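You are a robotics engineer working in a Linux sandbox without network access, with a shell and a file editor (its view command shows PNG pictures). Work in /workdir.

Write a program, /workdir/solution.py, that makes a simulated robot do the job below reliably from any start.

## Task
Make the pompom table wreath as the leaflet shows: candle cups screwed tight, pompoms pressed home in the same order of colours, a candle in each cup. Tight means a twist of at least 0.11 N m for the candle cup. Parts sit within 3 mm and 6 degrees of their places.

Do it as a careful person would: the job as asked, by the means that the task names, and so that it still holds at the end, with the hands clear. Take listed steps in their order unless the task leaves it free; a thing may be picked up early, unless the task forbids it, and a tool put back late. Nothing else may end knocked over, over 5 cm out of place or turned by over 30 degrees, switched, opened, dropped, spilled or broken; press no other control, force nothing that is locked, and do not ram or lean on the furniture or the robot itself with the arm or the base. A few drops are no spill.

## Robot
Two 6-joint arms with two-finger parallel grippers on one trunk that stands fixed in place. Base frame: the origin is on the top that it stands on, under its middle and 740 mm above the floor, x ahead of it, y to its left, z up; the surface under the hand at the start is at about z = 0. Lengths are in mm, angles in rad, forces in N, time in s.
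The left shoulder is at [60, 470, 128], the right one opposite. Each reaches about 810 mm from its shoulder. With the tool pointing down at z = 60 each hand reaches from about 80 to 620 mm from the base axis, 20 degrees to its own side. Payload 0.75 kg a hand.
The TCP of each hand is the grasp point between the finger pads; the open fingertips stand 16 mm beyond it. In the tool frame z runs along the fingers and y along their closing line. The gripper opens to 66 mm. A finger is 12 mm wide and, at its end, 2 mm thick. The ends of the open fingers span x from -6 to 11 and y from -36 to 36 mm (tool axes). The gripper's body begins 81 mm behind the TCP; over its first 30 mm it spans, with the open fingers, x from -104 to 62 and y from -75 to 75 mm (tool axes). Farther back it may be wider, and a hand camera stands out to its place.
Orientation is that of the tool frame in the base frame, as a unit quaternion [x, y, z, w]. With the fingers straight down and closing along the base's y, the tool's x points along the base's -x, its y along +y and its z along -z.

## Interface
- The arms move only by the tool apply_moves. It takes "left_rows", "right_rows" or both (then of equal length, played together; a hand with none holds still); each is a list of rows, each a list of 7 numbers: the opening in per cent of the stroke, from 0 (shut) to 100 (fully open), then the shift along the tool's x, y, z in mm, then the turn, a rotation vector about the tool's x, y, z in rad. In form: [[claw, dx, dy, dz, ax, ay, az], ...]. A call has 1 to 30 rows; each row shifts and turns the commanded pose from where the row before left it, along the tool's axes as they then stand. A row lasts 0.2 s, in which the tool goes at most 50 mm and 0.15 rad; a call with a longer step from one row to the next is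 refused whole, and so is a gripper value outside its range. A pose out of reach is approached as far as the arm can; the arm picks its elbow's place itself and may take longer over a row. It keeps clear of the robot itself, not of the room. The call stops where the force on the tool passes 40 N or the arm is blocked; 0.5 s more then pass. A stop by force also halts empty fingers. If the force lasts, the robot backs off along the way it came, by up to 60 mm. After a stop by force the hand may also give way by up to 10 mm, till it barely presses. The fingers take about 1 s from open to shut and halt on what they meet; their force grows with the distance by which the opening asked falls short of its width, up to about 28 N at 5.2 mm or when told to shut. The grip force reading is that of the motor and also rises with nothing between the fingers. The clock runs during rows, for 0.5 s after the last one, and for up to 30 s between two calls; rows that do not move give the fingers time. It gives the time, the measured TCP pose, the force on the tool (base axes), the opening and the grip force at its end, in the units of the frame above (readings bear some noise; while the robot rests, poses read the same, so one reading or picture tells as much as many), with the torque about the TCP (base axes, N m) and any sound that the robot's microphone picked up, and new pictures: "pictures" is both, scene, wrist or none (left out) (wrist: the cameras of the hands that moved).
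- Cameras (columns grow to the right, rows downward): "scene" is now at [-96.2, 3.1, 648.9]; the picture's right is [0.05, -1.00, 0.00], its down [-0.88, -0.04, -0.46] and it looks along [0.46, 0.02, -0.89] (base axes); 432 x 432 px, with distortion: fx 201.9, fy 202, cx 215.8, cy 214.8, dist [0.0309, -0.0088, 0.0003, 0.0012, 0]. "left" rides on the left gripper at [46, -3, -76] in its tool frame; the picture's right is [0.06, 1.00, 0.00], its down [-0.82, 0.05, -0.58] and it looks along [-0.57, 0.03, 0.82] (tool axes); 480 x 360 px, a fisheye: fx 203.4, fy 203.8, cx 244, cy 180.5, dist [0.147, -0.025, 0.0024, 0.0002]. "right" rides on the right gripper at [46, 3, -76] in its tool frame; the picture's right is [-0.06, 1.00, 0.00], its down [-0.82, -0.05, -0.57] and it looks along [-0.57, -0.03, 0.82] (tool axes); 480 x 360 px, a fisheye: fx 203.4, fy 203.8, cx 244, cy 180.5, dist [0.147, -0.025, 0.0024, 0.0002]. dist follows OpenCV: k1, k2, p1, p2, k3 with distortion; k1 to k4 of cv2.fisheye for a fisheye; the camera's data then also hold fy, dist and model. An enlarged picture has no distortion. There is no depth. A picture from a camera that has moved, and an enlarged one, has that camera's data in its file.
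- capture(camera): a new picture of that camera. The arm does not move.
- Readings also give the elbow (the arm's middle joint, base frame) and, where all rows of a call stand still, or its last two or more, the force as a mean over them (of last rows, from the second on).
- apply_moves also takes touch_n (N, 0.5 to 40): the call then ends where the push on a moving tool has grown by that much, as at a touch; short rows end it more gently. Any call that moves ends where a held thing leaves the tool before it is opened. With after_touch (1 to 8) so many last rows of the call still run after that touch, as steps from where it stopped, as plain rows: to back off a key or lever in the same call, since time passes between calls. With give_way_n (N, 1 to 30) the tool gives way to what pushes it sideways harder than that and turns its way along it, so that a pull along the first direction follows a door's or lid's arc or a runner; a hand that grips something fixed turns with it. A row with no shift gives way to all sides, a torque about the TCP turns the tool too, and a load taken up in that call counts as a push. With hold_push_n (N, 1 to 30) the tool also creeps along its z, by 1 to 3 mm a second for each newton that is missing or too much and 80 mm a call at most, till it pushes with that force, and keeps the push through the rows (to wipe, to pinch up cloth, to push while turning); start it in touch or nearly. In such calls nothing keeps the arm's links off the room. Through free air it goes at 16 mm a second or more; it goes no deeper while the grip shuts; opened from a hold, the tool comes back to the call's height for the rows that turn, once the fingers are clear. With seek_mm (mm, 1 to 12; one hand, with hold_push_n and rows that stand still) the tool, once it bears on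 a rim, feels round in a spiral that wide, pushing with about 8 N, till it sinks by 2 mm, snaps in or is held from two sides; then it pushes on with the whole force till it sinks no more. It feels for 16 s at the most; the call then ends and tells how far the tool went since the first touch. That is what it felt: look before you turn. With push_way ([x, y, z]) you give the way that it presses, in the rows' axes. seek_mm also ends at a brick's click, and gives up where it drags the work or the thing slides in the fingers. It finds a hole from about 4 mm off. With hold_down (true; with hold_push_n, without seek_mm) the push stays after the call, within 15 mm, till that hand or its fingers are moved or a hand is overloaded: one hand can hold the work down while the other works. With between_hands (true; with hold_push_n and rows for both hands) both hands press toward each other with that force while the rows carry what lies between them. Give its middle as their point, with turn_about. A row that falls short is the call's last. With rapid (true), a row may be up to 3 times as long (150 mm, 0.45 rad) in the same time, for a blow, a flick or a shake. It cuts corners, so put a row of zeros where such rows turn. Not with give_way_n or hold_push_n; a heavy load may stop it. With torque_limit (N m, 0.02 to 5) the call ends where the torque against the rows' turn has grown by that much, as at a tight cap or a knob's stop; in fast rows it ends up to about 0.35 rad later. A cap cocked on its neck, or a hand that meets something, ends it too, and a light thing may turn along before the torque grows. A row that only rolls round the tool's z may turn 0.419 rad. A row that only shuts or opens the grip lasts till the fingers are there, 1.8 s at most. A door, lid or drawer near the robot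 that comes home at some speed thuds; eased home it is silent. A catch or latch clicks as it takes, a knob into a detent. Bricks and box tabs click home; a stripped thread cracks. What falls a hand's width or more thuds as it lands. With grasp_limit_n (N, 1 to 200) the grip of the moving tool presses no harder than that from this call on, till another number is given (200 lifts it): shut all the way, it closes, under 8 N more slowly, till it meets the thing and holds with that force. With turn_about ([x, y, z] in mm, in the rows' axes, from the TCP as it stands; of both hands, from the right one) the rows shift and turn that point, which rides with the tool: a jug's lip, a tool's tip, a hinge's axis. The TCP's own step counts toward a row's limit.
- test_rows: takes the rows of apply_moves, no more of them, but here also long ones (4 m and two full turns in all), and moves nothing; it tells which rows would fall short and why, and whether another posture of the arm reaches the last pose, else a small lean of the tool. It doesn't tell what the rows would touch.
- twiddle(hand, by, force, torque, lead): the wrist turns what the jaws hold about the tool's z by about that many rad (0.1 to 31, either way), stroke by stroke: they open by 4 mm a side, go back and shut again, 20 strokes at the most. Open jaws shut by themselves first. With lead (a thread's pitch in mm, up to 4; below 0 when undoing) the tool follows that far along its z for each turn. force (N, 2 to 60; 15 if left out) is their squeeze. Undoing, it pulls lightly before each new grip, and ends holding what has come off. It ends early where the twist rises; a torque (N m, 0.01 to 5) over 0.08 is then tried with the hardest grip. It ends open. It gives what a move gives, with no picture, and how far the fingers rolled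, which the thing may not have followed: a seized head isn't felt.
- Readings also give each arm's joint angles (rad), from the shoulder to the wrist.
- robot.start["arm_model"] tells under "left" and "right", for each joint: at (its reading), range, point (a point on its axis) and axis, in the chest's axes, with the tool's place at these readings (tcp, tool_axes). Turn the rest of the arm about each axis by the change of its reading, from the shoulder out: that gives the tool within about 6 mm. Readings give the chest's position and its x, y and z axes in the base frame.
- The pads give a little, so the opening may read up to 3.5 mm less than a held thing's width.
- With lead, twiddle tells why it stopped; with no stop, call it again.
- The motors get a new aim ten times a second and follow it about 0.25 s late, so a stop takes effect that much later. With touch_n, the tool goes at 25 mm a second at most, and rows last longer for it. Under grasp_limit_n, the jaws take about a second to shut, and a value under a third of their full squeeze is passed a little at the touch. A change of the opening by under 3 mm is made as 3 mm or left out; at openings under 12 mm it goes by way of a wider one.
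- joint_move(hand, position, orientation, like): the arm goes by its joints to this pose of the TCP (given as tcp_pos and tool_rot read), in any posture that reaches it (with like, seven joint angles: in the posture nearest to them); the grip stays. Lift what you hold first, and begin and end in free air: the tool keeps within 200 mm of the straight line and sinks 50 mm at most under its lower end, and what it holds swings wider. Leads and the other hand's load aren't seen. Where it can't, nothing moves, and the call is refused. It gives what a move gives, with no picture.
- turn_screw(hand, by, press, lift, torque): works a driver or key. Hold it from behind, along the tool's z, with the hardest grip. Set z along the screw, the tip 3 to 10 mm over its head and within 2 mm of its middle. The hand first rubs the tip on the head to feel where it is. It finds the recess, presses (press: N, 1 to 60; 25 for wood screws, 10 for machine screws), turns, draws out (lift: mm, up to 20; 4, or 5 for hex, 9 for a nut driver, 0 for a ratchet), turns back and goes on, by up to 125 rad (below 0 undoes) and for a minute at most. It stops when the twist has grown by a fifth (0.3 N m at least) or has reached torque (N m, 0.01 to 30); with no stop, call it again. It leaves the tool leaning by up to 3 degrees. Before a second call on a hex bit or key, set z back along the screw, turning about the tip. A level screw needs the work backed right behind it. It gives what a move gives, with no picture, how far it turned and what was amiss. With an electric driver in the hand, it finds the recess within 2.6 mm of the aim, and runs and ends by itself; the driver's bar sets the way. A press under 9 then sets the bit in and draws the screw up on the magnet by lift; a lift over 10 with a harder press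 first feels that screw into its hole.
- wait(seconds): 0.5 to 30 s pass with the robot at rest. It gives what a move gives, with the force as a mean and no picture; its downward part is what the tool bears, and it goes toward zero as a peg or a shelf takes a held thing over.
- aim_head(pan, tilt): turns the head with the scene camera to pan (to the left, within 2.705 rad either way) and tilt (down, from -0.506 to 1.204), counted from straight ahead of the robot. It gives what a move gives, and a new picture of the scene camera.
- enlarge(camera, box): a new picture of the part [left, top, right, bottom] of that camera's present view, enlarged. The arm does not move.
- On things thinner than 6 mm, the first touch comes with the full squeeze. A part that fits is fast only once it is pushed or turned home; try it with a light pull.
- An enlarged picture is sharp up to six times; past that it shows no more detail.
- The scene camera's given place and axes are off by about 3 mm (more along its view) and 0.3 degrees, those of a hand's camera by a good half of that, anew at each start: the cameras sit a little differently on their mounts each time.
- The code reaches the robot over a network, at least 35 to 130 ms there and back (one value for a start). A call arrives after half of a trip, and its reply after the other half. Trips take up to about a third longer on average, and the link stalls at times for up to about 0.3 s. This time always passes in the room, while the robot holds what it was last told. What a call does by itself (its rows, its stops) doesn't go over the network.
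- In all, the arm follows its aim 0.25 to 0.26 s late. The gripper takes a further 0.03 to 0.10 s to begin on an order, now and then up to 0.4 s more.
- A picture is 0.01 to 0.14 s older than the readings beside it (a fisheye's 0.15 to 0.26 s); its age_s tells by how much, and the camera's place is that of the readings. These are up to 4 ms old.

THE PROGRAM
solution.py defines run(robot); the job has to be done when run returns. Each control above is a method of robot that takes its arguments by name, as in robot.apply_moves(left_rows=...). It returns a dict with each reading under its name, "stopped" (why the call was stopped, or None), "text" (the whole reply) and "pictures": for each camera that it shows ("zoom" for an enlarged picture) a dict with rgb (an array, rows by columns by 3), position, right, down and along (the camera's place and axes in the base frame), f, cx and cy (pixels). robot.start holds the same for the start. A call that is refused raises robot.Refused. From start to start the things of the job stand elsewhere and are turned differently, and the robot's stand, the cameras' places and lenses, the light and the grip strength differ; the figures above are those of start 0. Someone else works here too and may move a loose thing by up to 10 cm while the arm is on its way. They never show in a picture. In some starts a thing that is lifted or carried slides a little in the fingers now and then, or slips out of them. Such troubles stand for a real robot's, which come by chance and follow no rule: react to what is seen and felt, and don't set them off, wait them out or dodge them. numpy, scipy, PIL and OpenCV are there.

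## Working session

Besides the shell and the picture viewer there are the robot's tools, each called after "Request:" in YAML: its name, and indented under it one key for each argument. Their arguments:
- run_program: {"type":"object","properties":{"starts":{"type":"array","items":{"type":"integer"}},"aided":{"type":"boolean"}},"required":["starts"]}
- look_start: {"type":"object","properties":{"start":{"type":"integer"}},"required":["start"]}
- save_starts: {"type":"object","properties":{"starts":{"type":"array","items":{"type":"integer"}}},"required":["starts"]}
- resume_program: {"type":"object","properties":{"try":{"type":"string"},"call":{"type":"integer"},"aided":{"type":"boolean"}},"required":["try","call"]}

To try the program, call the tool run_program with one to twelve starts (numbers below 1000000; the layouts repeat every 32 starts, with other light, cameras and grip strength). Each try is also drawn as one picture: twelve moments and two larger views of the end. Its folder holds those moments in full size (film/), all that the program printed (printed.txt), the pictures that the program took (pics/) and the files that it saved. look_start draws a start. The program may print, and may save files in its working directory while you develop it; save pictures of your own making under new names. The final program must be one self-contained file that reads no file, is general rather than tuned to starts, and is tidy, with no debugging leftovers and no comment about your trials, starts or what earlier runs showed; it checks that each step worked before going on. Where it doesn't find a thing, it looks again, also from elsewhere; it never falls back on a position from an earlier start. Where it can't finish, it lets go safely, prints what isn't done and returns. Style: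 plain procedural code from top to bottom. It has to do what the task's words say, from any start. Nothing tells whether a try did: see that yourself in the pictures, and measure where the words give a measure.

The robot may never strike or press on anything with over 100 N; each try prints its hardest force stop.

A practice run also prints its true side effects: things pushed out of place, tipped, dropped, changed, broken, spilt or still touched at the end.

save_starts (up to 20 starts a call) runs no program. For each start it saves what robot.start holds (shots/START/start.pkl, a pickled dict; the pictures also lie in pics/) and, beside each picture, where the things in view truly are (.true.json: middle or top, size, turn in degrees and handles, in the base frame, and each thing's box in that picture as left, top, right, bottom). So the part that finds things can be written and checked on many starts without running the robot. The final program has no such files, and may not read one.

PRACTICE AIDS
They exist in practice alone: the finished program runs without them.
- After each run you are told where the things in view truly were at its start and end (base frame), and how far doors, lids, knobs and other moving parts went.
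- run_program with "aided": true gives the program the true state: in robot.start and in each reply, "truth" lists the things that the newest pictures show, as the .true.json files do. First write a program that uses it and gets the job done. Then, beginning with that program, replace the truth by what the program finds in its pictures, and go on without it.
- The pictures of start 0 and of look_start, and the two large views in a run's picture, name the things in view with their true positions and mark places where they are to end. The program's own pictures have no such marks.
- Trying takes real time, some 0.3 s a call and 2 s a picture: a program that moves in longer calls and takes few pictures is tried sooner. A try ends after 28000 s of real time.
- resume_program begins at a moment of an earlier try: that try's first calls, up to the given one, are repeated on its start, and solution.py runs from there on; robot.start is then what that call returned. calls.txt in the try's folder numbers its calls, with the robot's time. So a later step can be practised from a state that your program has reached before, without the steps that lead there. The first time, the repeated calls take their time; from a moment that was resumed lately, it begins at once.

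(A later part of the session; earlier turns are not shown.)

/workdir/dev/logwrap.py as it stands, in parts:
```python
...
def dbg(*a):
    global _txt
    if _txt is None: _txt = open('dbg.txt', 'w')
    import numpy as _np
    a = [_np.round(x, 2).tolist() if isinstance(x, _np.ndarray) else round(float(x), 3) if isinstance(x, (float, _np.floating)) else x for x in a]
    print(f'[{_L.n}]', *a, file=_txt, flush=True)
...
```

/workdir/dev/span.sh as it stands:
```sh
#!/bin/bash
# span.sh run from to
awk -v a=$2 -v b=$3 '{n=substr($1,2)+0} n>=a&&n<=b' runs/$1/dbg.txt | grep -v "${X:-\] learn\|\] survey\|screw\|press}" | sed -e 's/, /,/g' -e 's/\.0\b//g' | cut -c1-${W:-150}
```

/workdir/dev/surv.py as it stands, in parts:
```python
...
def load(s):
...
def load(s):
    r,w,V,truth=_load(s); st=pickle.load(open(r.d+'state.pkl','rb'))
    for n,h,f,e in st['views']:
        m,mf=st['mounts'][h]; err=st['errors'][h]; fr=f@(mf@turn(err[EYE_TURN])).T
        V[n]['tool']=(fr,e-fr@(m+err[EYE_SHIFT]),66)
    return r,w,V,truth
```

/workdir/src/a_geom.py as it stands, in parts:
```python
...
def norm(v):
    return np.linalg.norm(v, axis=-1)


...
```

Request:
run_program:
  starts: [61,111,44,63,53,33,34,36,38,39,73,42]
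  aided: true

```text
start 61: the program ran to its end; ended at 1541 s after 984 calls; force stops 0; side effects: none; picture: runs/021_start61/film.png
truly, at the start (base frame, mm): battery candle middle [294.0, 385.0, 72.0], turned -90.0 degrees; battery candle middle [394.0, 385.0, 72.0], turned -90.0 degrees; battery candle middle [294.0, -345.0, 72.0], turned -90.0 degrees; battery candle middle [394.0, -345.0, 72.0], turned -90.0 degrees; candle cup middle [533.0, 393.0, 25.0], turned -84.0 degrees; candle cup middle [504.0, 225.0, 25.0], turned -90.0 degrees; candle cup middle [523.0, -163.0, 25.0], turned -11.0 degrees; candle cup middle [559.0, -229.0, 25.0], turned -180.0 degrees; wreath pompom middle [221.0, 361.0, 31.0], turned -170.0 degrees; wreath pompom middle [228.0, -403.0, 31.0], turned -144.0 degrees; wreath pompom middle [269.0, 225.0, 42.0], turned -90.0 degrees; wreath pompom middle [344.0, -185.0, 42.0], turned -90.0 degrees; wreath pompom middle [419.0, 225.0, 42.0], turned -90.0 degrees; wreath pompom middle [369.0, -417.0, 31.0], turned 162.0 degrees; wreath pompom middle [508.0, 365.0, 31.0], turned -1.0 degrees; wreath pompom middle [215.0, -182.0, 31.0], turned -162.0 degrees
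truly, at the end (base frame, mm): battery candle middle [466.0, 93.0, 105.0], turned -58.0 degrees; battery candle middle [300.0, 105.0, 105.0], turned -136.0 degrees; battery candle middle [288.0, -62.0, 105.0], turned -51.0 degrees; battery candle middle [454.0, -74.0, 105.0], turned -76.0 degrees; candle cup middle [300.0, 105.0, 47.0], turned 52.0 degrees; candle cup middle [466.0, 93.0, 47.0], turned -94.0 degrees; candle cup middle [455.0, -73.0, 47.0], turned -23.0 degrees; candle cup middle [288.0, -62.0, 47.0], turned -153.0 degrees; wreath pompom middle [272.0, 68.0, 46.0], turned -17.0 degrees; wreath pompom middle [483.0, -37.0, 46.0], turned -138.0 degrees; wreath pompom middle [430.0, 121.0, 46.0], turned -100.0 degrees; wreath pompom middle [325.0, -90.0, 46.0], turned -78.0 degrees; wreath pompom middle [386.0, 133.0, 46.0], turned -24.0 degrees; wreath pompom middle [260.0, 24.0, 46.0], turned -118.0 degrees; wreath pompom middle [495.0, 7.0, 46.0], turned -29.0 degrees; wreath pompom middle [369.0, -102.0, 46.0], turned 144.0 degrees
The wreath is done.
20

start 111: the program ran to its end; ended at 1629 s after 994 calls; force stops 0; side effects: none; picture: runs/021_start111/film.png
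truly, at the start (base frame, mm): battery candle middle [294.0, 435.0, 72.0], turned -90.0 degrees; battery candle middle [394.0, 435.0, 72.0], turned -90.0 degrees; battery candle middle [294.0, -295.0, 72.0], turned -90.0 degrees; battery candle middle [394.0, -295.0, 72.0], turned -90.0 degrees; candle cup middle [221.0, 470.0, 25.0], turned -113.0 degrees; candle cup middle [504.0, 275.0, 25.0], turned -90.0 degrees; candle cup middle [509.0, -117.0, 25.0], turned 8.0 degrees; candle cup middle [513.0, -256.0, 25.0], turned 89.0 degrees; wreath pompom middle [297.0, 502.0, 30.0], turned 77.0 degrees; wreath pompom middle [309.0, -351.0, 30.0], turned -136.0 degrees; wreath pompom middle [269.0, 275.0, 42.0], turned -90.0 degrees; wreath pompom middle [344.0, -135.0, 42.0], turned -90.0 degrees; wreath pompom middle [419.0, 275.0, 42.0], turned -90.0 degrees; wreath pompom middle [464.0, -383.0, 19.0], turned -32.0 degrees; wreath pompom middle [498.0, 365.0, 30.0], turned 10.0 degrees; wreath pompom middle [269.0, -135.0, 42.0], turned -90.0 degrees
truly, at the end (base frame, mm): battery candle middle [466.0, 118.0, 105.0], turned -123.0 degrees; battery candle middle [302.0, 150.0, 105.0], turned -143.0 degrees; battery candle middle [270.0, -14.0, 105.0], turned -65.0 degrees; battery candle middle [433.0, -46.0, 105.0], turned -78.0 degrees; candle cup middle [302.0, 150.0, 47.0], turned 26.0 degrees; candle cup middle [466.0, 117.0, 47.0], turned -157.0 degrees; candle cup middle [433.0, -46.0, 47.0], turned 17.0 degrees; candle cup middle [270.0, -14.0, 47.0], turned 119.0 degrees; wreath pompom middle [270.0, 117.0, 46.0], turned 57.0 degrees; wreath pompom middle [466.0, -14.0, 46.0], turned -142.0 degrees; wreath pompom middle [434.0, 150.0, 46.0], turned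 -101.0 degrees; wreath pompom middle [302.0, -46.0, 46.0], turned 100.0 degrees; wreath pompom middle [391.0, 168.0, 46.0], turned -16.0 degrees; wreath pompom middle [252.0, 75.0, 46.0], turned -59.0 degrees; wreath pompom middle [484.0, 29.0, 46.0], turned 32.0 degrees; wreath pompom middle [345.0, -64.0, 46.0], turned -66.0 degrees
The wreath is done.
20

start 44: the program ran to its end; ended at 1533 s after 903 calls; force stops 0; side effects: none; picture: runs/021_start44/film.png
truly, at the start (base frame, mm): battery candle middle [294.0, 435.0, 72.0], turned -90.0 degrees; battery candle middle [394.0, 435.0, 72.0], turned -90.0 degrees; battery candle middle [294.0, -295.0, 72.0], turned -90.0 degrees; battery candle middle [394.0, -295.0, 72.0], turned -90.0 degrees; candle cup middle [364.0, 506.0, 25.0], turned -172.0 degrees; candle cup middle [504.0, 275.0, 25.0], turned -90.0 degrees; candle cup middle [496.0, -120.0, 25.0], turned -180.0 degrees; candle cup middle [516.0, -272.0, 25.0], turned 130.0 degrees; wreath pompom middle [456.0, 434.0, 30.0], turned 102.0 degrees; wreath pompom middle [344.0, -359.0, 30.0], turned -145.0 degrees; wreath pompom middle [228.0, 286.0, 30.0], turned -121.0 degrees; wreath pompom middle [344.0, -135.0, 42.0], turned -90.0 degrees; wreath pompom middle [419.0, 275.0, 42.0], turned -90.0 degrees; wreath pompom middle [232.0, 415.0, 30.0], turned -62.0 degrees; wreath pompom middle [269.0, -135.0, 42.0], turned -90.0 degrees; wreath pompom middle [241.0, -304.0, 30.0], turned -177.0 degrees
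truly, at the end (base frame, mm): battery candle middle [461.0, 120.0, 105.0], turned -68.0 degrees; battery candle middle [297.0, 150.0, 105.0], turned -154.0 degrees; battery candle middle [430.0, -44.0, 105.0], turned -76.0 degrees; battery candle middle [266.0, -14.0, 105.0], turned -54.0 degrees; candle cup middle [430.0, -44.0, 47.0], turned 132.0 degrees; candle cup middle [461.0, 120.0, 47.0], turned -94.0 degrees; candle cup middle [297.0, 150.0, 47.0], turned -123.0 degrees; candle cup middle [266.0, -14.0, 47.0], turned 157.0 degrees; wreath pompom middle [428.0, 152.0, 46.0], turned 86.0 degrees; wreath pompom middle [463.0, -11.0, 46.0], turned -137.0 degrees; wreath pompom middle [264.0, 117.0, 46.0], turned 46.0 degrees; wreath pompom middle [299.0, -46.0, 46.0], turned -96.0 degrees; wreath pompom middle [385.0, 169.0, 46.0], turned -14.0 degrees; wreath pompom middle [247.0, 75.0, 46.0], turned -98.0 degrees; wreath pompom middle [480.0, 32.0, 46.0], turned 115.0 degrees; wreath pompom middle [342.0, -63.0, 46.0], turned -60.0 degrees
The wreath is done.
20

start 63: the program ran to its end; ended at 1614 s after 990 calls; force stops 0; side effects: none; picture: runs/021_start63/film.png
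truly, at the start (base frame, mm): battery candle middle [294.0, 385.0, 72.0], turned -90.0 degrees; battery candle middle [394.0, 385.0, 72.0], turned -90.0 degrees; battery candle middle [294.0, -345.0, 72.0], turned -90.0 degrees; battery candle middle [394.0, -345.0, 72.0], turned -90.0 degrees; candle cup middle [448.0, 395.0, 25.0], turned -63.0 degrees; candle cup middle [504.0, 225.0, 25.0], turned -90.0 degrees; candle cup middle [490.0, -199.0, 25.0], turned 2.0 degrees; candle cup middle [508.0, -334.0, 25.0], turned -179.0 degrees; wreath pompom middle [288.0, 336.0, 33.0], turned -68.0 degrees; wreath pompom middle [283.0, -299.0, 36.0], turned 56.0 degrees; wreath pompom middle [166.0, 222.0, 30.0], turned -179.0 degrees; wreath pompom middle [344.0, -185.0, 42.0], turned -90.0 degrees; wreath pompom middle [419.0, 225.0, 42.0], turned -90.0 degrees; wreath pompom middle [419.0, -260.0, 42.0], turned -90.0 degrees; wreath pompom middle [427.0, 544.0, 25.0], turned -52.0 degrees; wreath pompom middle [269.0, -185.0, 42.0], turned -90.0 degrees
truly, at the end (base frame, mm): battery candle middle [455.0, 98.0, 105.0], turned -59.0 degrees; battery candle middle [289.0, 113.0, 105.0], turned -145.0 degrees; battery candle middle [274.0, -53.0, 105.0], turned -50.0 degrees; battery candle middle [440.0, -68.0, 105.0], turned -71.0 degrees; candle cup middle [288.0, 113.0, 47.0], turned -93.0 degrees; candle cup middle [455.0, 99.0, 47.0], turned -90.0 degrees; candle cup middle [440.0, -68.0, 47.0], turned 27.0 degrees; candle cup middle [274.0, -53.0, 47.0], turned -139.0 degrees; wreath pompom middle [419.0, 127.0, 46.0], turned -86.0 degrees; wreath pompom middle [310.0, -82.0, 46.0], turned -161.0 degrees; wreath pompom middle [469.0, -32.0, 46.0],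 turned 76.0 degrees; wreath pompom middle [260.0, 77.0, 46.0], turned -45.0 degrees; wreath pompom middle [375.0, 140.0, 46.0], turned -24.0 degrees; wreath pompom middle [247.0, 33.0, 46.0], turned -5.0 degrees; wreath pompom middle [482.0, 12.0, 46.0], turned 60.0 degrees; wreath pompom middle [354.0, -95.0, 46.0], turned -87.0 degrees
The wreath is done.
20

start 53: the program ran to its end; ended at 1786 s after 1432 calls; force stops 0; side effects: wreath green0 on the floor; picture: runs/021_start53/film.png
truly, at the start (base frame, mm): battery candle middle [294.0, 385.0, 72.0], turned -90.0 degrees; battery candle middle [394.0, 385.0, 72.0], turned -90.0 degrees; battery candle middle [294.0, -345.0, 72.0], turned -90.0 degrees; battery candle middle [394.0, -345.0, 72.0], turned -90.0 degrees; candle cup middle [486.0, 373.0, 25.0], turned -88.0 degrees; candle cup middle [504.0, 225.0, 25.0], turned -90.0 degrees; candle cup middle [476.0, -194.0, 25.0], turned -25.0 degrees; candle cup middle [500.0, -363.0, 25.0], turned 114.0 degrees; wreath pompom middle [217.0, 282.0, 30.0], turned -152.0 degrees; wreath pompom middle [269.0, -260.0, 42.0], turned -90.0 degrees; wreath pompom middle [269.0, 225.0, 42.0], turned -90.0 degrees; wreath pompom middle [344.0, -185.0, 42.0], turned -90.0 degrees; wreath pompom middle [419.0, 225.0, 42.0], turned -90.0 degrees; wreath pompom middle [409.0, -403.0, 30.0], turned 141.0 degrees; wreath pompom middle [459.0, 434.0, 30.0], turned -140.0 degrees; wreath pompom middle [269.0, -185.0, 42.0], turned -90.0 degrees
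truly, at the end (base frame, mm): battery candle middle [464.0, 103.0, 105.0], turned -128.0 degrees; battery candle middle [298.0, 104.0, 105.0], turned -137.0 degrees; battery candle middle [296.0, -63.0, 105.0], turned -44.0 degrees; battery candle middle [463.0, -65.0, 105.0], turned -88.0 degrees; candle cup middle [298.0, 104.0, 47.0], turned -141.0 degrees; candle cup middle [465.0, 102.0, 47.0], turned -91.0 degrees; candle cup middle [463.0, -65.0, 47.0], turned -17.0 degrees; candle cup middle [296.0, -63.0, 47.0], turned 154.0 degrees; wreath pompom middle [334.0, -89.0, 46.0], turned -97.0 degrees; wreath pompom middle [427.0, 128.0, 46.0], turned -94.0 degrees; wreath pompom middle [272.0, 66.0, 46.0], turned -92.0 degrees; wreath pompom middle [382.0, 138.0, 46.0], turned -104.0 degrees; wreath pompom middle [262.0, 21.0, 46.0], turned 154.0 degrees; wreath pompom middle [498.0, 19.0, 46.0], turned 153.0 degrees; wreath pompom middle [379.0, -98.0, 46.0], turned -52.0 degrees; wreath pompom middle [425.0, -90.0, 46.0], turned 171.0 degrees
The wreath is done.
19

start 33: the program ran to its end; ended at 1310 s after 801 calls; force stops 0; side effects: none; picture: runs/021_start33/film.png
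truly, at the start (base frame, mm): battery candle middle [294.0, 385.0, 72.0], turned -90.0 degrees; battery candle middle [394.0, 385.0, 72.0], turned -90.0 degrees; battery candle middle [294.0, -345.0, 72.0], turned -90.0 degrees; battery candle middle [394.0, -345.0, 72.0], turned -90.0 degrees; candle cup middle [488.0, 429.0, 25.0], turned 118.0 degrees; candle cup middle [504.0, 225.0, 25.0], turned -90.0 degrees; candle cup middle [499.0, -163.0, 25.0], turned 173.0 degrees; candle cup middle [541.0, -254.0, 25.0], turned 81.0 degrees; wreath pompom middle [208.0, 360.0, 31.0], turned -79.0 degrees; wreath pompom middle [129.0, -243.0, 18.0], turned -57.0 degrees; wreath pompom middle [233.0, 210.0, 30.0], turned -60.0 degrees; wreath pompom middle [344.0, -185.0, 42.0], turned -90.0 degrees; wreath pompom middle [419.0, 225.0, 42.0], turned -90.0 degrees; wreath pompom middle [481.0, -343.0, 31.0], turned -138.0 degrees; wreath pompom middle [482.0, 307.0, 31.0], turned 178.0 degrees; wreath pompom middle [120.0, -145.0, 18.0], turned 63.0 degrees
truly, at the end (base frame, mm): battery candle middle [463.0, 102.0, 105.0], turned -54.0 degrees; battery candle middle [297.0, 101.0, 105.0], turned -139.0 degrees; battery candle middle [298.0, -66.0, 105.0], turned -44.0 degrees; battery candle middle [464.0, -65.0, 105.0], turned -88.0 degrees; candle cup middle [297.0, 101.0, 47.0], turned -6.0 degrees; candle cup middle [463.0, 102.0, 47.0], turned -90.0 degrees; candle cup middle [464.0, -65.0, 47.0], turned -164.0 degrees; candle cup middle [297.0, -66.0, 47.0], turned 108.0 degrees; wreath pompom middle [425.0, 127.0, 46.0], turned 120.0 degrees; wreath pompom middle [336.0, -91.0, 46.0], turned -35.0 degrees; wreath pompom middle [271.0, 62.0, 46.0],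 turned -177.0 degrees; wreath pompom middle [490.0, -27.0, 46.0], turned -112.0 degrees; wreath pompom middle [380.0, 136.0, 46.0], turned -11.0 degrees; wreath pompom middle [498.0, 18.0, 46.0], turned -149.0 degrees; wreath pompom middle [262.0, 17.0, 46.0], turned 6.0 degrees; wreath pompom middle [381.0, -100.0, 46.0], turned 101.0 degrees
The wreath is done.
20

start 34: the program ran to its end; ended at 1552 s after 1006 calls; force stops 0; side effects: none; picture: runs/021_start34/film.png
truly, at the start (base frame, mm): battery candle middle [294.0, 385.0, 72.0], turned -90.0 degrees; battery candle middle [394.0, 385.0, 72.0], turned -90.0 degrees; battery candle middle [294.0, -345.0, 72.0], turned -90.0 degrees; battery candle middle [394.0, -345.0, 72.0], turned -90.0 degrees; candle cup middle [497.0, 425.0, 25.0], turned 32.0 degrees; candle cup middle [479.0, 218.0, 25.0], turned 129.0 degrees; candle cup middle [504.0, -185.0, 25.0], turned -90.0 degrees; candle cup middle [495.0, -357.0, 25.0], turned 157.0 degrees; wreath pompom middle [198.0, 302.0, 24.0], turned 162.0 degrees; wreath pompom middle [481.0, -267.0, 30.0], turned 63.0 degrees; wreath pompom middle [276.0, 202.0, 42.0], turned -178.0 degrees; wreath pompom middle [344.0, -185.0, 42.0], turned -90.0 degrees; wreath pompom middle [419.0, 225.0, 42.0], turned -90.0 degrees; wreath pompom middle [419.0, -260.0, 42.0], turned -90.0 degrees; wreath pompom middle [470.0, 298.0, 30.0], turned 73.0 degrees; wreath pompom middle [229.0, -177.0, 30.0], turned 19.0 degrees
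truly, at the end (base frame, mm): battery candle middle [465.0, 104.0, 105.0], turned -54.0 degrees; battery candle middle [298.0, 106.0, 105.0], turned -136.0 degrees; battery candle middle [297.0, -61.0, 105.0], turned -53.0 degrees; battery candle middle [464.0, -62.0, 105.0], turned -77.0 degrees; candle cup middle [465.0, 104.0, 47.0], turned 2.0 degrees; candle cup middle [298.0, 106.0, 47.0], turned 68.0 degrees; candle cup middle [297.0, -61.0, 47.0], turned -60.0 degrees; candle cup middle [464.0, -63.0, 47.0], turned -179.0 degrees; wreath pompom middle [427.0, 130.0, 46.0], turned -148.0 degrees; wreath pompom middle [335.0, -87.0, 46.0], turned 103.0 degrees; wreath pompom middle [489.0, -24.0, 46.0], turned -96.0 degrees; wreath pompom middle [272.0, 68.0, 46.0], turned -47.0 degrees; wreath pompom middle [382.0, 140.0, 46.0], turned -9.0 degrees; wreath pompom middle [380.0, -96.0, 46.0], turned -73.0 degrees; wreath pompom middle [263.0, 23.0, 46.0], turned 54.0 degrees; wreath pompom middle [499.0, 21.0, 46.0], turned -130.0 degrees
The wreath is done.
20

start 36: the program ran to its end; ended at 1340 s after 833 calls; force stops 0; side effects: none; picture: runs/021_start36/film.png
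truly, at the start (base frame, mm): battery candle middle [294.0, 385.0, 72.0], turned -90.0 degrees; battery candle middle [394.0, 385.0, 72.0], turned -90.0 degrees; battery candle middle [294.0, -345.0, 72.0], turned -90.0 degrees; battery candle middle [394.0, -345.0, 72.0], turned -90.0 degrees; candle cup middle [527.0, 332.0, 25.0], turned 66.0 degrees; candle cup middle [509.0, 234.0, 25.0], turned -47.0 degrees; candle cup middle [485.0, -194.0, 25.0], turned -58.0 degrees; candle cup middle [561.0, -343.0, 25.0], turned -121.0 degrees; wreath pompom middle [479.0, 407.0, 30.0], turned 84.0 degrees; wreath pompom middle [269.0, -260.0, 42.0], turned -90.0 degrees; wreath pompom middle [269.0, 225.0, 42.0], turned -90.0 degrees; wreath pompom middle [344.0, -185.0, 42.0], turned -90.0 degrees; wreath pompom middle [419.0, 225.0, 42.0], turned -90.0 degrees; wreath pompom middle [280.0, -402.0, 30.0], turned -148.0 degrees; wreath pompom middle [363.0, 522.0, 18.0], turned 171.0 degrees; wreath pompom middle [206.0, -143.0, 30.0], turned 126.0 degrees
truly, at the end (base frame, mm): battery candle middle [466.0, 103.0, 105.0], turned -126.0 degrees; battery candle middle [299.0, 103.0, 105.0], turned -138.0 degrees; battery candle middle [300.0, -64.0, 105.0], turned -52.0 degrees; battery candle middle [466.0, -63.0, 105.0], turned -84.0 degrees; candle cup middle [299.0, 103.0, 47.0], turned 179.0 degrees; candle cup middle [466.0, 103.0, 47.0], turned -46.0 degrees; candle cup middle [299.0, -64.0, 47.0], turned -36.0 degrees; candle cup middle [466.0, -63.0, 47.0], turned -97.0 degrees; wreath pompom middle [428.0, 129.0, 46.0], turned 57.0 degrees; wreath pompom middle [492.0, -25.0, 46.0], turned -24.0 degrees; wreath pompom middle [274.0, 65.0, 46.0],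 turned -100.0 degrees; wreath pompom middle [338.0, -89.0, 46.0], turned -102.0 degrees; wreath pompom middle [265.0, 19.0, 46.0], turned 153.0 degrees; wreath pompom middle [501.0, 20.0, 46.0], turned -152.0 degrees; wreath pompom middle [382.0, 138.0, 46.0], turned 26.0 degrees; wreath pompom middle [383.0, -98.0, 46.0], turned -84.0 degrees
The wreath is done.
20

start 38: the program ran to its end; ended at 1393 s after 864 calls; force stops 0; side effects: none; picture: runs/021_start38/film.png
truly, at the start (base frame, mm): battery candle middle [294.0, 385.0, 72.0], turned -90.0 degrees; battery candle middle [394.0, 385.0, 72.0], turned -90.0 degrees; battery candle middle [294.0, -345.0, 72.0], turned -90.0 degrees; battery candle middle [394.0, -345.0, 72.0], turned -90.0 degrees; candle cup middle [464.0, 396.0, 25.0], turned -105.0 degrees; candle cup middle [504.0, 225.0, 25.0], turned -90.0 degrees; candle cup middle [504.0, -185.0, 25.0], turned -90.0 degrees; candle cup middle [537.0, -289.0, 25.0], turned 152.0 degrees; wreath pompom middle [356.0, 332.0, 39.0], turned -34.0 degrees; wreath pompom middle [398.0, -407.0, 30.0], turned 66.0 degrees; wreath pompom middle [222.0, 210.0, 30.0], turned -73.0 degrees; wreath pompom middle [344.0, -185.0, 42.0], turned -90.0 degrees; wreath pompom middle [419.0, 225.0, 42.0], turned -90.0 degrees; wreath pompom middle [482.0, -353.0, 30.0], turned -11.0 degrees; wreath pompom middle [239.0, 380.0, 30.0], turned -18.0 degrees; wreath pompom middle [269.0, -185.0, 42.0], turned -90.0 degrees
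truly, at the end (base frame, mm): battery candle middle [464.0, 103.0, 105.0], turned -126.0 degrees; battery candle middle [297.0, 103.0, 105.0], turned -137.0 degrees; battery candle middle [297.0, -63.0, 105.0], turned -49.0 degrees; battery candle middle [463.0, -64.0, 105.0], turned -76.0 degrees; candle cup middle [464.0, 103.0, 47.0], turned -128.0 degrees; candle cup middle [297.0, 103.0, 47.0], turned -127.0 degrees; candle cup middle [464.0, -64.0, 47.0], turned -68.0 degrees; candle cup middle [297.0, -64.0, 47.0], turned -171.0 degrees; wreath pompom middle [272.0, 65.0, 46.0], turned -50.0 degrees; wreath pompom middle [489.0, -26.0, 46.0], turned -155.0 degrees; wreath pompom middle [426.0, 128.0, 46.0], turned 175.0 degrees; wreath pompom middle [335.0, -89.0, 46.0], turned -76.0 degrees; wreath pompom middle [381.0, 137.0, 46.0], turned -20.0 degrees; wreath pompom middle [262.0, 20.0, 46.0], turned -162.0 degrees; wreath pompom middle [498.0, 19.0, 46.0], turned 69.0 degrees; wreath pompom middle [380.0, -99.0, 46.0], turned 163.0 degrees
The wreath is done.
20

start 39: the program ran to its end; ended at 1277 s after 791 calls; force stops 0; side effects: none; picture: runs/021_start39/film.png
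truly, at the start (base frame, mm): battery candle middle [294.0, 385.0, 72.0], turned -90.0 degrees; battery candle middle [394.0, 385.0, 72.0], turned -90.0 degrees; battery candle middle [294.0, -345.0, 72.0], turned -90.0 degrees; battery candle middle [394.0, -345.0, 72.0], turned -90.0 degrees; candle cup middle [476.0, 281.0, 25.0], turned 83.0 degrees; candle cup middle [504.0, 225.0, 25.0], turned -90.0 degrees; candle cup middle [497.0, -173.0, 25.0], turned 139.0 degrees; candle cup middle [553.0, -277.0, 25.0], turned 119.0 degrees; wreath pompom middle [501.0, 386.0, 30.0], turned 11.0 degrees; wreath pompom middle [269.0, -260.0, 42.0], turned -90.0 degrees; wreath pompom middle [174.0, 195.0, 18.0], turned -166.0 degrees; wreath pompom middle [344.0, -185.0, 42.0], turned -90.0 degrees; wreath pompom middle [419.0, 225.0, 42.0], turned -90.0 degrees; wreath pompom middle [480.0, -271.0, 30.0], turned 105.0 degrees; wreath pompom middle [409.0, 457.0, 30.0], turned -53.0 degrees; wreath pompom middle [221.0, -196.0, 30.0], turned 47.0 degrees
truly, at the end (base frame, mm): battery candle middle [466.0, 97.0, 105.0], turned -126.0 degrees; battery candle middle [299.0, 105.0, 105.0], turned -136.0 degrees; battery candle middle [292.0, -62.0, 105.0], turned -55.0 degrees; battery candle middle [459.0, -70.0, 105.0], turned -78.0 degrees; candle cup middle [299.0, 104.0, 47.0], turned 44.0 degrees; candle cup middle [466.0, 97.0, 47.0], turned -86.0 degrees; candle cup middle [458.0, -70.0, 47.0], turned 151.0 degrees; candle cup middle [292.0, -62.0, 47.0], turned 161.0 degrees; wreath pompom middle [272.0, 67.0, 46.0], turned -11.0 degrees; wreath pompom middle [486.0, -32.0, 46.0], turned -13.0 degrees; wreath pompom middle [429.0, 124.0, 46.0], turned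 105.0 degrees; wreath pompom middle [329.0, -90.0, 46.0], turned -91.0 degrees; wreath pompom middle [384.0, 135.0, 46.0], turned -20.0 degrees; wreath pompom middle [373.0, -100.0, 46.0], turned -77.0 degrees; wreath pompom middle [497.0, 12.0, 46.0], turned 64.0 degrees; wreath pompom middle [261.0, 23.0, 46.0], turned -85.0 degrees
The wreath is done.
20

start 73: the program ran to its end; ended at 1527 s after 913 calls; force stops 0; side effects: none; picture: runs/021_start73/film.png
truly, at the start (base frame, mm): battery candle middle [294.0, 385.0, 72.0], turned -90.0 degrees; battery candle middle [394.0, 385.0, 72.0], turned -90.0 degrees; battery candle middle [294.0, -345.0, 72.0], turned -90.0 degrees; battery candle middle [394.0, -345.0, 72.0], turned -90.0 degrees; candle cup middle [464.0, 432.0, 25.0], turned 93.0 degrees; candle cup middle [518.0, 209.0, 25.0], turned 37.0 degrees; candle cup middle [492.0, -160.0, 25.0], turned 142.0 degrees; candle cup middle [540.0, -239.0, 25.0], turned -5.0 degrees; wreath pompom middle [219.0, 434.0, 30.0], turned -105.0 degrees; wreath pompom middle [226.0, -386.0, 31.0], turned -177.0 degrees; wreath pompom middle [269.0, 225.0, 42.0], turned -90.0 degrees; wreath pompom middle [344.0, -185.0, 42.0], turned -90.0 degrees; wreath pompom middle [419.0, 225.0, 42.0], turned -90.0 degrees; wreath pompom middle [461.0, -208.0, 34.0], turned 54.0 degrees; wreath pompom middle [271.0, 328.0, 39.0], turned -82.0 degrees; wreath pompom middle [269.0, -185.0, 42.0], turned -90.0 degrees
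truly, at the end (base frame, mm): battery candle middle [465.0, 101.0, 105.0], turned -60.0 degrees; battery candle middle [298.0, 103.0, 105.0], turned -137.0 degrees; battery candle middle [463.0, -66.0, 105.0], turned 0.0 degrees; battery candle middle [296.0, -64.0, 105.0], turned -52.0 degrees; candle cup middle [298.0, 103.0, 47.0], turned 44.0 degrees; candle cup middle [465.0, 101.0, 47.0], turned 36.0 degrees; candle cup middle [463.0, -66.0, 47.0], turned -160.0 degrees; candle cup middle [296.0, -64.0, 47.0], turned 34.0 degrees; wreath pompom middle [427.0, 127.0, 46.0], turned 92.0 degrees; wreath pompom middle [489.0, -28.0, 46.0], turned 135.0 degrees; wreath pompom middle [272.0, 65.0, 46.0], turned -91.0 degrees; wreath pompom middle [334.0, -90.0, 46.0], turned -86.0 degrees; wreath pompom middle [382.0, 136.0, 46.0], turned -110.0 degrees; wreath pompom middle [499.0, 17.0, 46.0], turned 147.0 degrees; wreath pompom middle [263.0, 20.0, 46.0], turned -82.0 degrees; wreath pompom middle [379.0, -100.0, 46.0], turned -95.0 degrees
The wreath is done.
20

start 42: the program ran to its end; ended at 1576 s after 962 calls; force stops 0; side effects: none; picture: runs/021_start42/film.png
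truly, at the start (base frame, mm): battery candle middle [294.0, 385.0, 72.0], turned -90.0 degrees; battery candle middle [394.0, 385.0, 72.0], turned -90.0 degrees; battery candle middle [294.0, -345.0, 72.0], turned -90.0 degrees; battery candle middle [394.0, -345.0, 72.0], turned -90.0 degrees; candle cup middle [532.0, 317.0, 25.0], turned 123.0 degrees; candle cup middle [504.0, 225.0, 25.0], turned -90.0 degrees; candle cup middle [481.0, -157.0, 25.0], turned 14.0 degrees; candle cup middle [551.0, -295.0, 25.0], turned 47.0 degrees; wreath pompom middle [348.0, 460.0, 31.0], turned 152.0 degrees; wreath pompom middle [323.0, -528.0, 22.0], turned 68.0 degrees; wreath pompom middle [60.0, 175.0, 18.0], turned -105.0 degrees; wreath pompom middle [344.0, -185.0, 42.0], turned -90.0 degrees; wreath pompom middle [419.0, 225.0, 42.0], turned -90.0 degrees; wreath pompom middle [303.0, -402.0, 31.0], turned 15.0 degrees; wreath pompom middle [429.0, 346.0, 30.0], turned 68.0 degrees; wreath pompom middle [164.0, -164.0, 18.0], turned 177.0 degrees
truly, at the end (base frame, mm): battery candle middle [467.0, 102.0, 105.0], turned -57.0 degrees; battery candle middle [300.0, 106.0, 105.0], turned -137.0 degrees; battery candle middle [296.0, -61.0, 105.0], turned -55.0 degrees; battery candle middle [463.0, -65.0, 105.0], turned -87.0 degrees; candle cup middle [300.0, 105.0, 47.0], turned -127.0 degrees; candle cup middle [467.0, 102.0, 47.0], turned -91.0 degrees; candle cup middle [463.0, -65.0, 47.0], turned 17.0 degrees; candle cup middle [297.0, -62.0, 47.0], turned 142.0 degrees; wreath pompom middle [274.0, 67.0, 46.0], turned 98.0 degrees; wreath pompom middle [490.0, -27.0, 46.0], turned -162.0 degrees; wreath pompom middle [429.0, 128.0, 46.0], turned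 54.0 degrees; wreath pompom middle [334.0, -88.0, 46.0], turned -85.0 degrees; wreath pompom middle [384.0, 138.0, 46.0], turned -24.0 degrees; wreath pompom middle [379.0, -98.0, 46.0], turned -79.0 degrees; wreath pompom middle [500.0, 18.0, 46.0], turned 105.0 degrees; wreath pompom middle [264.0, 23.0, 46.0], turned -146.0 degrees
The wreath is done.
20
```

```bash
cd /workdir && for d in runs/021_start*; do echo "== $d $(grep -c REST $d/dbg.txt) rests"; grep "TROUBLE\|GIVE\|STRUCK\|short\|DRAG\|dragged" $d/dbg.txt | cut -c1-130 | head -9; done; python - <<'EOF'
import pickle,numpy as np
for run in ('021_start53','017_start21'):
    print(run)
    f=open(f'/workdir/runs/{run}/log.pkl','rb'); last=None
    while True:
        try: n,name,kw,d,t=pickle.load(f)
        except EOFError: break
        if d.get('clock') is not None: clock=d['clock']
        for l in d.get('text','').splitlines():
            if l.startswith('heard') and 'snap' not in l: print(n,clock,l[:200])
        if n<330:
            for x in d.get('truth') or []:
                if 'pompom' in x['name'] and abs(x['centre'][1]-282)<45 and x['centre'][0]<235:
                    print(' ',n,clock,name,x['centre'],x.get('tilt'),x.get('yaw'))
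EOF
```

```text
== runs/021_start111 9 rests
[303] DRAG [0.1, 0.41, 0.0] [-16.0, -20.0, -0.2] [44.16, -109.42, 33.0]
[313] dragged [-15.59, -18.11, -0.19]
[329] TROUBLE the place for the cup part isn't where it was
== runs/021_start33 4 rests
== runs/021_start34 9 rests
[354] TROUBLE the green part isn't where it was seen
[426] TROUBLE the hand is blocked
[513] TROUBLE the arm finds no way to a pose
== runs/021_start36 4 rests
== runs/021_start38 4 rests
[345] TROUBLE the green part didn't go home
== runs/021_start39 3 rests
== runs/021_start42 6 rests
[569] TROUBLE the red part didn't go home
== runs/021_start44 8 rests
[224] DRAG [-1.5, -0.01, 0.01] [-16.0, -16.0, -0.2] [44.16, -109.42, 33.0]
[234] dragged [-18.01, -17.12, -0.18]
== runs/021_start53 4 rests
[301] TROUBLE the green part isn't where it was seen
[558] TROUBLE no green part is in reach
[638] TROUBLE no green part is in reach
[718] TROUBLE no green part is in reach
[798] TROUBLE no green part is in reach
[820] TROUBLE no green part is in reach
[841] TROUBLE no green part is in reach
[862] TROUBLE no green part is in reach
[883] TROUBLE no green part is in reach
== runs/021_start61 7 rests
[326] TROUBLE stopped in row 1 (right hand): the held thing left the tool; the commanded pose is now the measured one
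[423] TROUBLE the place for the green part isn't where it was
== runs/021_start63 10 rests
[290] TROUBLE the grip missed the cup
[505] TROUBLE the arm finds no way to a pose
== runs/021_start73 5 rests
[564] TROUBLE the red part didn't go home
021_start53
  0 0.0 start [217.0, 282.0, 30.0] 90 -152.0
  1 0.8 joint_move [217.0, 282.0, 30.0] 90 -152.0
  2 4.8 apply_moves [217.0, 282.0, 30.0] 90 -152.0
  3 5.6 joint_move [217.0, 282.0, 30.0] 90 -152.0
  4 7.7 apply_moves [217.0, 282.0, 30.0] 90 -152.0
  5 7.7 capture [217.0, 282.0, 30.0] 90 -152.0
  6 7.7 enlarge [217.0, 282.0, 30.0] 90 -152.0
  7 7.7 enlarge [217.0, 282.0, 30.0] 90 -152.0
  8 7.7 enlarge [217.0, 282.0, 30.0] 90 -152.0
  9 7.7 enlarge [217.0, 282.0, 30.0] 90 -152.0
  10 7.7 enlarge [217.0, 282.0, 30.0] 90 -152.0
  11 7.7 enlarge [217.0, 282.0, 30.0] 90 -152.0
  12 7.7 enlarge [217.0, 282.0, 30.0] 90 -152.0
  13 7.7 enlarge [217.0, 282.0, 30.0] 90 -152.0
  14 7.7 enlarge [217.0, 282.0, 30.0] 90 -152.0
  15 7.7 enlarge [217.0, 282.0, 30.0] 90 -152.0
  16 7.7 enlarge [217.0, 282.0, 30.0] 90 -152.0
  17 7.7 enlarge [217.0, 282.0, 30.0] 90 -152.0
  18 7.7 enlarge [217.0, 282.0, 30.0] 90 -152.0
  19 7.7 enlarge [217.0, 282.0, 30.0] 90 -152.0
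  20 7.7 enlarge [217.0, 282.0, 30.0] 90 -152.0
  21 16.4 apply_moves [217.0, 282.0, 30.0] 90 -152.0
  22 17.5 wait [217.0, 282.0, 30.0] 90 -152.0
  23 17.5 capture [217.0, 282.0, 30.0] 90 -152.0
  24 21.3 apply_moves [217.0, 282.0, 30.0] 90 -152.0
  25 22.4 wait [217.0, 282.0, 30.0] 90 -152.0
  26 22.4 capture [217.0, 282.0, 30.0] 90 -152.0
  27 25.8 apply_moves [217.0, 282.0, 30.0] 90 -152.0
  28 26.9 wait [217.0, 282.0, 30.0] 90 -152.0
  29 26.9 capture [217.0, 282.0, 30.0] 90 -152.0
  30 31.0 apply_moves [217.0, 282.0, 30.0] 90 -152.0
  31 32.1 wait [217.0, 282.0, 30.0] 90 -152.0
  32 32.1 capture [217.0, 282.0, 30.0] 90 -152.0
  33 35.0 apply_moves [217.0, 282.0, 30.0] 90 -152.0
  34 36.1 wait [217.0, 282.0, 30.0] 90 -152.0
  35 36.1 capture [217.0, 282.0, 30.0] 90 -152.0
  36 39.4 apply_moves [217.0, 282.0, 30.0] 90 -152.0
  37 42.4 apply_moves [217.0, 282.0, 30.0] 90 -152.0
  38 43.5 wait [217.0, 282.0, 30.0] 90 -152.0
  39 43.5 capture [217.0, 282.0, 30.0] 90 -152.0
  40 47.6 apply_moves [217.0, 282.0, 30.0] 90 -152.0
  41 48.6 wait [217.0, 282.0, 30.0] 90 -152.0
  42 48.6 capture [217.0, 282.0, 30.0] 90 -152.0
  43 52.0 apply_moves [217.0, 282.0, 30.0] 90 -152.0
  44 53.1 wait [217.0, 282.0, 30.0] 90 -152.0
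  45 53.1 capture [217.0, 282.0, 30.0] 90 -152.0
  46 57.3 apply_moves [217.0, 282.0, 30.0] 90 -152.0
  47 58.4 wait [217.0, 282.0, 30.0] 90 -152.0
  48 58.4 capture [217.0, 282.0, 30.0] 90 -152.0
  49 61.4 apply_moves [217.0, 282.0, 30.0] 90 -152.0
  50 62.5 wait [217.0, 282.0, 30.0] 90 -152.0
  51 62.5 capture [217.0, 282.0, 30.0] 90 -152.0
  52 65.4 apply_moves [217.0, 282.0, 30.0] 90 -152.0
  53 69.3 apply_moves [217.0, 282.0, 30.0] 90 -152.0
  54 70.4 wait [217.0, 282.0, 30.0] 90 -152.0
  55 70.4 capture [217.0, 282.0, 30.0] 90 -152.0
  56 70.4 enlarge [217.0, 282.0, 30.0] 90 -152.0
  57 73.4 apply_moves [217.0, 282.0, 30.0] 90 -152.0
  58 75.0 apply_moves [217.0, 282.0, 30.0] 90 -152.0
  59 76.7 apply_moves [217.0, 282.0, 30.0] 90 -152.0
  60 77.9 apply_moves [211.0, 282.0, 31.0] 90 178.0
  61 79.5 apply_moves [-68.0, 273.0, 17.0] 92 -179.0
62 80.9 heard: thud
017_start21
  0 0.0 start [217.0, 282.0, 30.0] 90 -152.0
  1 0.8 joint_move [217.0, 282.0, 30.0] 90 -152.0
  2 2.4 apply_moves [217.0, 282.0, 30.0] 90 -152.0
  3 3.1 joint_move [217.0, 282.0, 30.0] 90 -152.0
  4 5.3 apply_moves [217.0, 282.0, 30.0] 90 -152.0
  5 5.3 capture [217.0, 282.0, 30.0] 90 -152.0
  6 5.3 enlarge [217.0, 282.0, 30.0] 90 -152.0
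  7 5.3 enlarge [217.0, 282.0, 30.0] 90 -152.0
  8 5.3 enlarge [217.0, 282.0, 30.0] 90 -152.0
  9 5.3 enlarge [217.0, 282.0, 30.0] 90 -152.0
  10 5.3 enlarge [217.0, 282.0, 30.0] 90 -152.0
  11 5.3 enlarge [217.0, 282.0, 30.0] 90 -152.0
  12 5.3 enlarge [217.0, 282.0, 30.0] 90 -152.0
  13 5.3 enlarge [217.0, 282.0, 30.0] 90 -152.0
  14 5.3 enlarge [217.0, 282.0, 30.0] 90 -152.0
  15 5.3 enlarge [217.0, 282.0, 30.0] 90 -152.0
  16 5.3 enlarge [217.0, 282.0, 30.0] 90 -152.0
  17 5.3 enlarge [217.0, 282.0, 30.0] 90 -152.0
  18 5.3 enlarge [217.0, 282.0, 30.0] 90 -152.0
  19 5.3 enlarge [217.0, 282.0, 30.0] 90 -152.0
  20 5.3 enlarge [217.0, 282.0, 30.0] 90 -152.0
  21 13.0 apply_moves [217.0, 282.0, 30.0] 90 -152.0
  22 14.1 wait [217.0, 282.0, 30.0] 90 -152.0
  23 14.1 capture [217.0, 282.0, 30.0] 90 -152.0
  24 17.9 apply_moves [217.0, 282.0, 30.0] 90 -152.0
  25 18.9 wait [217.0, 282.0, 30.0] 90 -152.0
  26 18.9 capture [217.0, 282.0, 30.0] 90 -152.0
  27 22.4 apply_moves [217.0, 282.0, 30.0] 90 -152.0
  28 23.5 wait [217.0, 282.0, 30.0] 90 -152.0
  29 23.5 capture [217.0, 282.0, 30.0] 90 -152.0
  30 27.4 apply_moves [217.0, 282.0, 30.0] 90 -152.0
  31 28.5 wait [217.0, 282.0, 30.0] 90 -152.0
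  32 28.5 capture [217.0, 282.0, 30.0] 90 -152.0
  33 31.2 apply_moves [217.0, 282.0, 30.0] 90 -152.0
  34 32.2 wait [217.0, 282.0, 30.0] 90 -152.0
  35 32.2 capture [217.0, 282.0, 30.0] 90 -152.0
  36 35.5 apply_moves [217.0, 282.0, 30.0] 90 -152.0
  37 38.6 apply_moves [217.0, 282.0, 30.0] 90 -152.0
  38 39.7 wait [217.0, 282.0, 30.0] 90 -152.0
  39 39.7 capture [217.0, 282.0, 30.0] 90 -152.0
  40 43.6 apply_moves [217.0, 282.0, 30.0] 90 -152.0
  41 44.7 wait [217.0, 282.0, 30.0] 90 -152.0
  42 44.7 capture [217.0, 282.0, 30.0] 90 -152.0
  43 48.0 apply_moves [217.0, 282.0, 30.0] 90 -152.0
  44 49.1 wait [217.0, 282.0, 30.0] 90 -152.0
  45 49.1 capture [217.0, 282.0, 30.0] 90 -152.0
  46 53.1 apply_moves [217.0, 282.0, 30.0] 90 -152.0
  47 54.1 wait [217.0, 282.0, 30.0] 90 -152.0
  48 54.1 capture [217.0, 282.0, 30.0] 90 -152.0
  49 56.9 apply_moves [217.0, 282.0, 30.0] 90 -152.0
  50 57.9 wait [217.0, 282.0, 30.0] 90 -152.0
  51 57.9 capture [217.0, 282.0, 30.0] 90 -152.0
  52 60.9 apply_moves [217.0, 282.0, 30.0] 90 -152.0
  53 64.6 apply_moves [215.0, 282.0, 30.0] 90 178.0
  54 65.6 wait [60.0, 278.0, 22.0] 91 -175.0
  55 65.6 capture [52.0, 277.0, 22.0] 91 -175.0
56 68.5 heard: thud
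```

```bash
cd /workdir && python - <<'EOF'
import pickle,numpy as np
for run,ns in (('021_start53',(59,60,61,62)),('017_start21',(52,53,54,56))):
    print(run)
    f=open(f'/workdir/runs/{run}/log.pkl','rb'); prev=None
    while True:
        try: n,name,kw,d,t=pickle.load(f)
        except EOFError: break
        if n>70: break
        cur={(x['name'],tuple(x['centre']),x.get('yaw')) for x in d.get('truth') or []}
        if n in ns: print(n,d.get('clock'),name,list(kw)[:1],'L',d.get('left_tcp_pos'),'R',d.get('right_tcp_pos'),'\n    gone',sorted(prev-cur),'\n    new',sorted(cur-prev))
        prev=cur
EOF
X='learn\|survey' dev/span.sh 021_start53 51 63;  X='learn\|survey' dev/span.sh 017_start21 51 56
```

```text
021_start53
59 76.7 apply_moves ['left_rows'] L [504.8, 225.1, 32.4] R [334.5, -522.2, 254.4] 
    gone [] 
    new []
60 77.9 apply_moves ['left_rows'] L [505.0, 225.8, 32.3] R [334.5, -522.3, 254.4] 
    gone [('wreath pompom', (217.0, 282.0, 30.0), -152.0), ('wreath pompom', (409.0, -403.0, 30.0), 141.0), ('wreath pompom', (459.0, 434.0, 30.0), -140.0)] 
    new [('wreath pompom', (211.0, 282.0, 31.0), 178.0), ('wreath pompom', (406.0, -397.0, 31.0), 111.0), ('wreath pompom', (453.0, 433.0, 31.0), -170.0)]
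61 79.5 apply_moves ['left_rows'] L [502.1, 226.5, 55.2] R [334.5, -522.3, 254.4] 
    gone [('candle cup', (504.0, 225.0, 25.0), -90.0), ('wreath pompom', (211.0, 282.0, 31.0), 178.0), ('wreath pompom', (406.0, -397.0, 31.0), 111.0), ('wreath pompom', (453.0, 433.0, 31.0), -170.0)] 
    new [('candle cup', (501.0, 226.0, 47.0), -90.0), ('wreath pompom', (-68.0, 273.0, 17.0), -179.0), ('wreath pompom', (324.0, -446.0, 18.0), -155.0), ('wreath pompom', (448.0, 432.0, 31.0), -170.0)]
62 80.9 apply_moves ['left_rows'] L [500.7, 226.9, 88.9] R [334.5, -522.3, 254.4] 
    gone [('candle cup', (501.0, 226.0, 47.0), -90.0), ('wreath pompom', (-68.0, 273.0, 17.0), -179.0), ('wreath pompom', (324.0, -446.0, 18.0), -155.0)] 
    new [('candle cup', (499.0, 227.0, 81.0), -90.0), ('wreath pompom', (-243.0, 818.0, -720.0), 109.0), ('wreath pompom', (323.0, -439.0, 18.0), -114.0)]
017_start21
52 60.9 apply_moves ['left_rows'] L [330.9, 520.1, 250.6] R [332.5, -519.5, 253.3] 
    gone [] 
    new []
53 64.6 apply_moves ['left_rows'] L [505.1, 227.5, 92.7] R [332.4, -519.6, 253.3] 
    gone [('candle cup', (504.0, 225.0, 25.0), -90.0), ('wreath pompom', (217.0, 282.0, 30.0), -152.0), ('wreath pompom', (409.0, -403.0, 30.0), 141.0), ('wreath pompom', (459.0, 434.0, 30.0), -140.0)] 
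    new [('candle cup', (537.0, 284.0, 25.0), -96.0), ('wreath pompom', (215.0, 282.0, 30.0), 178.0), ('wreath pompom', (408.0, -401.0, 30.0), 111.0), ('wreath pompom', (458.0, 434.0, 30.0), -170.0)]
54 65.6 wait ['seconds'] L [505.2, 225.9, 92.9] R [332.4, -519.6, 253.4] 
    gone [('wreath pompom', (215.0, 282.0, 30.0), 178.0), ('wreath pompom', (408.0, -401.0, 30.0), 111.0), ('wreath pompom', (458.0, 434.0, 30.0), -170.0)] 
    new [('wreath pompom', (60.0, 278.0, 22.0), -175.0), ('wreath pompom', (411.0, -434.0, 23.0), -82.0), ('wreath pompom', (448.0, 432.0, 31.0), -170.0)]
56 68.5 apply_moves ['left_rows'] L [505.0, 224.9, 178.2] R [332.3, -519.7, 253.4] 
    gone [('wreath pompom', (52.0, 277.0, 22.0), -175.0), ('wreath pompom', (411.0, -441.0, 21.0), -83.0)] 
    new [('wreath pompom', (-352.0, 677.0, -719.0), -39.0), ('wreath pompom', (319.0, -439.0, 18.0), -110.0)]
[51] calib left [0.29,0.46,-0.51,0.17,0.65,2.53] [-2.82,1.39,2.58] [-0.54,4.82,-0.92]
[52] PICK left cup(120.3,205,24 c2.5) 0 True 0 0 0
[56] refine 0.985 cup(120.7,205.6,24 c2.6) TRUE(120,205,25 T0/0)
[58] close [1.41,1.79,0.84] [4.08,1.27,0.71,0.95,0,3.7]
[59] close [-0.67,0.5,-0.44] [1.11,0.87,-3.08,-2.35,0.24,2.79]
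[60] grip 30.8 True 0 [0.65,-0.5,0.44]
[61] lifted [-2.65,1.37,22.96]
[51] calib left [0.1,-0.04,-0.07,0.2,0.44,2.55] [1.21,1.66,-0.15] [0.45,1.12,0.03]
[52] PICK left cup(120.2,204.9,24 c2.5) 0 True 0 0 0
[55] TROUBLE the cup part isn't where it was seen
```

```bash
cd /workdir && python - <<'EOF'
import pickle,numpy as np,glob,re
for d in sorted(glob.glob('/workdir/runs/021_start*')+glob.glob('/workdir/runs/019_start*')):
    f=open(d+'/log.pkl','rb'); prev=None; out=[]
    grips=[int(m.group(1)) for m in re.finditer(r'\[(\d+)\] grip',open(d+'/dbg.txt').read())]
    while True:
        try: n,name,kw,r,t=pickle.load(f)
        except EOFError: break
        if n>330: break
        if not r.get('truth'): continue
        cur=[x for x in r['truth'] if 'pompom' in x['name']]
        if prev and r.get('left_tcp_pos'):
            moved=[]
            for p in prev:
                c=min(cur,key=lambda x:np.linalg.norm(np.subtract(x['centre'],p['centre'])))
                dist=np.linalg.norm(np.subtract(c['centre'],p['centre'])); dy=(c['yaw']-p['yaw']+180)%360-180
                far=min(np.linalg.norm(np.subtract(r[h+'_tcp_pos'],p['centre'])) for h in('left','right'))
                if far>130 and dist<50 and (dist>2.5 or abs(dy)>8): moved.append((round(dist),round(dy)))
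            if moved and n<200: out.append(f'{n}:{moved}')
        prev=cur
    print(d[-11:],'first grip',grips[0],' '.join(out)[:170])
EOF
```

```text
019_start23 first grip 65 
019_start25 first grip 61 
019_start26 first grip 61 
019_start28 first grip 60 
019_start29 first grip 59 
019_start31 first grip 63 190:[(19, -28)]
019_start35 first grip 71 
019_start45 first grip 59 
019_start47 first grip 61 61:[(8, -24), (9, -24)] 62:[(3, 1), (3, 0)]
019_start54 first grip 61 
019_start56 first grip 59 59:[(9, -29), (9, -29), (8, -30)] 60:[(3, 0), (4, 0)]
019_start62 first grip 63 
21_start111 first grip 59 59:[(5, -24), (6, -24)] 60:[(6, 0), (5, 0)]
021_start33 first grip 63 
021_start34 first grip 59 59:[(8, -23), (0, -22)] 60:[(4, 0)]
021_start36 first grip 59 59:[(7, -28), (7, -30), (7, -29)] 60:[(4, 0), (4, 0), (10, 0)]
021_start38 first grip 59 59:[(7, -28), (5, -30), (7, -29), (7, -29)] 60:[(4, 0), (5, 0), (5, 0)]
021_start39 first grip 63 53:[(1, -29), (1, -29), (1, -29), (2, -29)] 54:[(10, -1), (10, 0), (10, 0)]
021_start42 first grip 65 
021_start44 first grip 59 59:[(8, -30), (8, -31), (8, -31), (9, -29), (6, -49)] 60:[(4, 1), (4, 0), (3, 0), (4, 1), (5, 0)]
021_start53 first grip 60 60:[(6, -30), (7, -30), (6, -30)] 61:[(5, 0)] 62:[(7, 41)] 66:[(28, -178)]
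021_start61 first grip 64 
021_start63 first grip 65 
021_start73 first grip 60 
```

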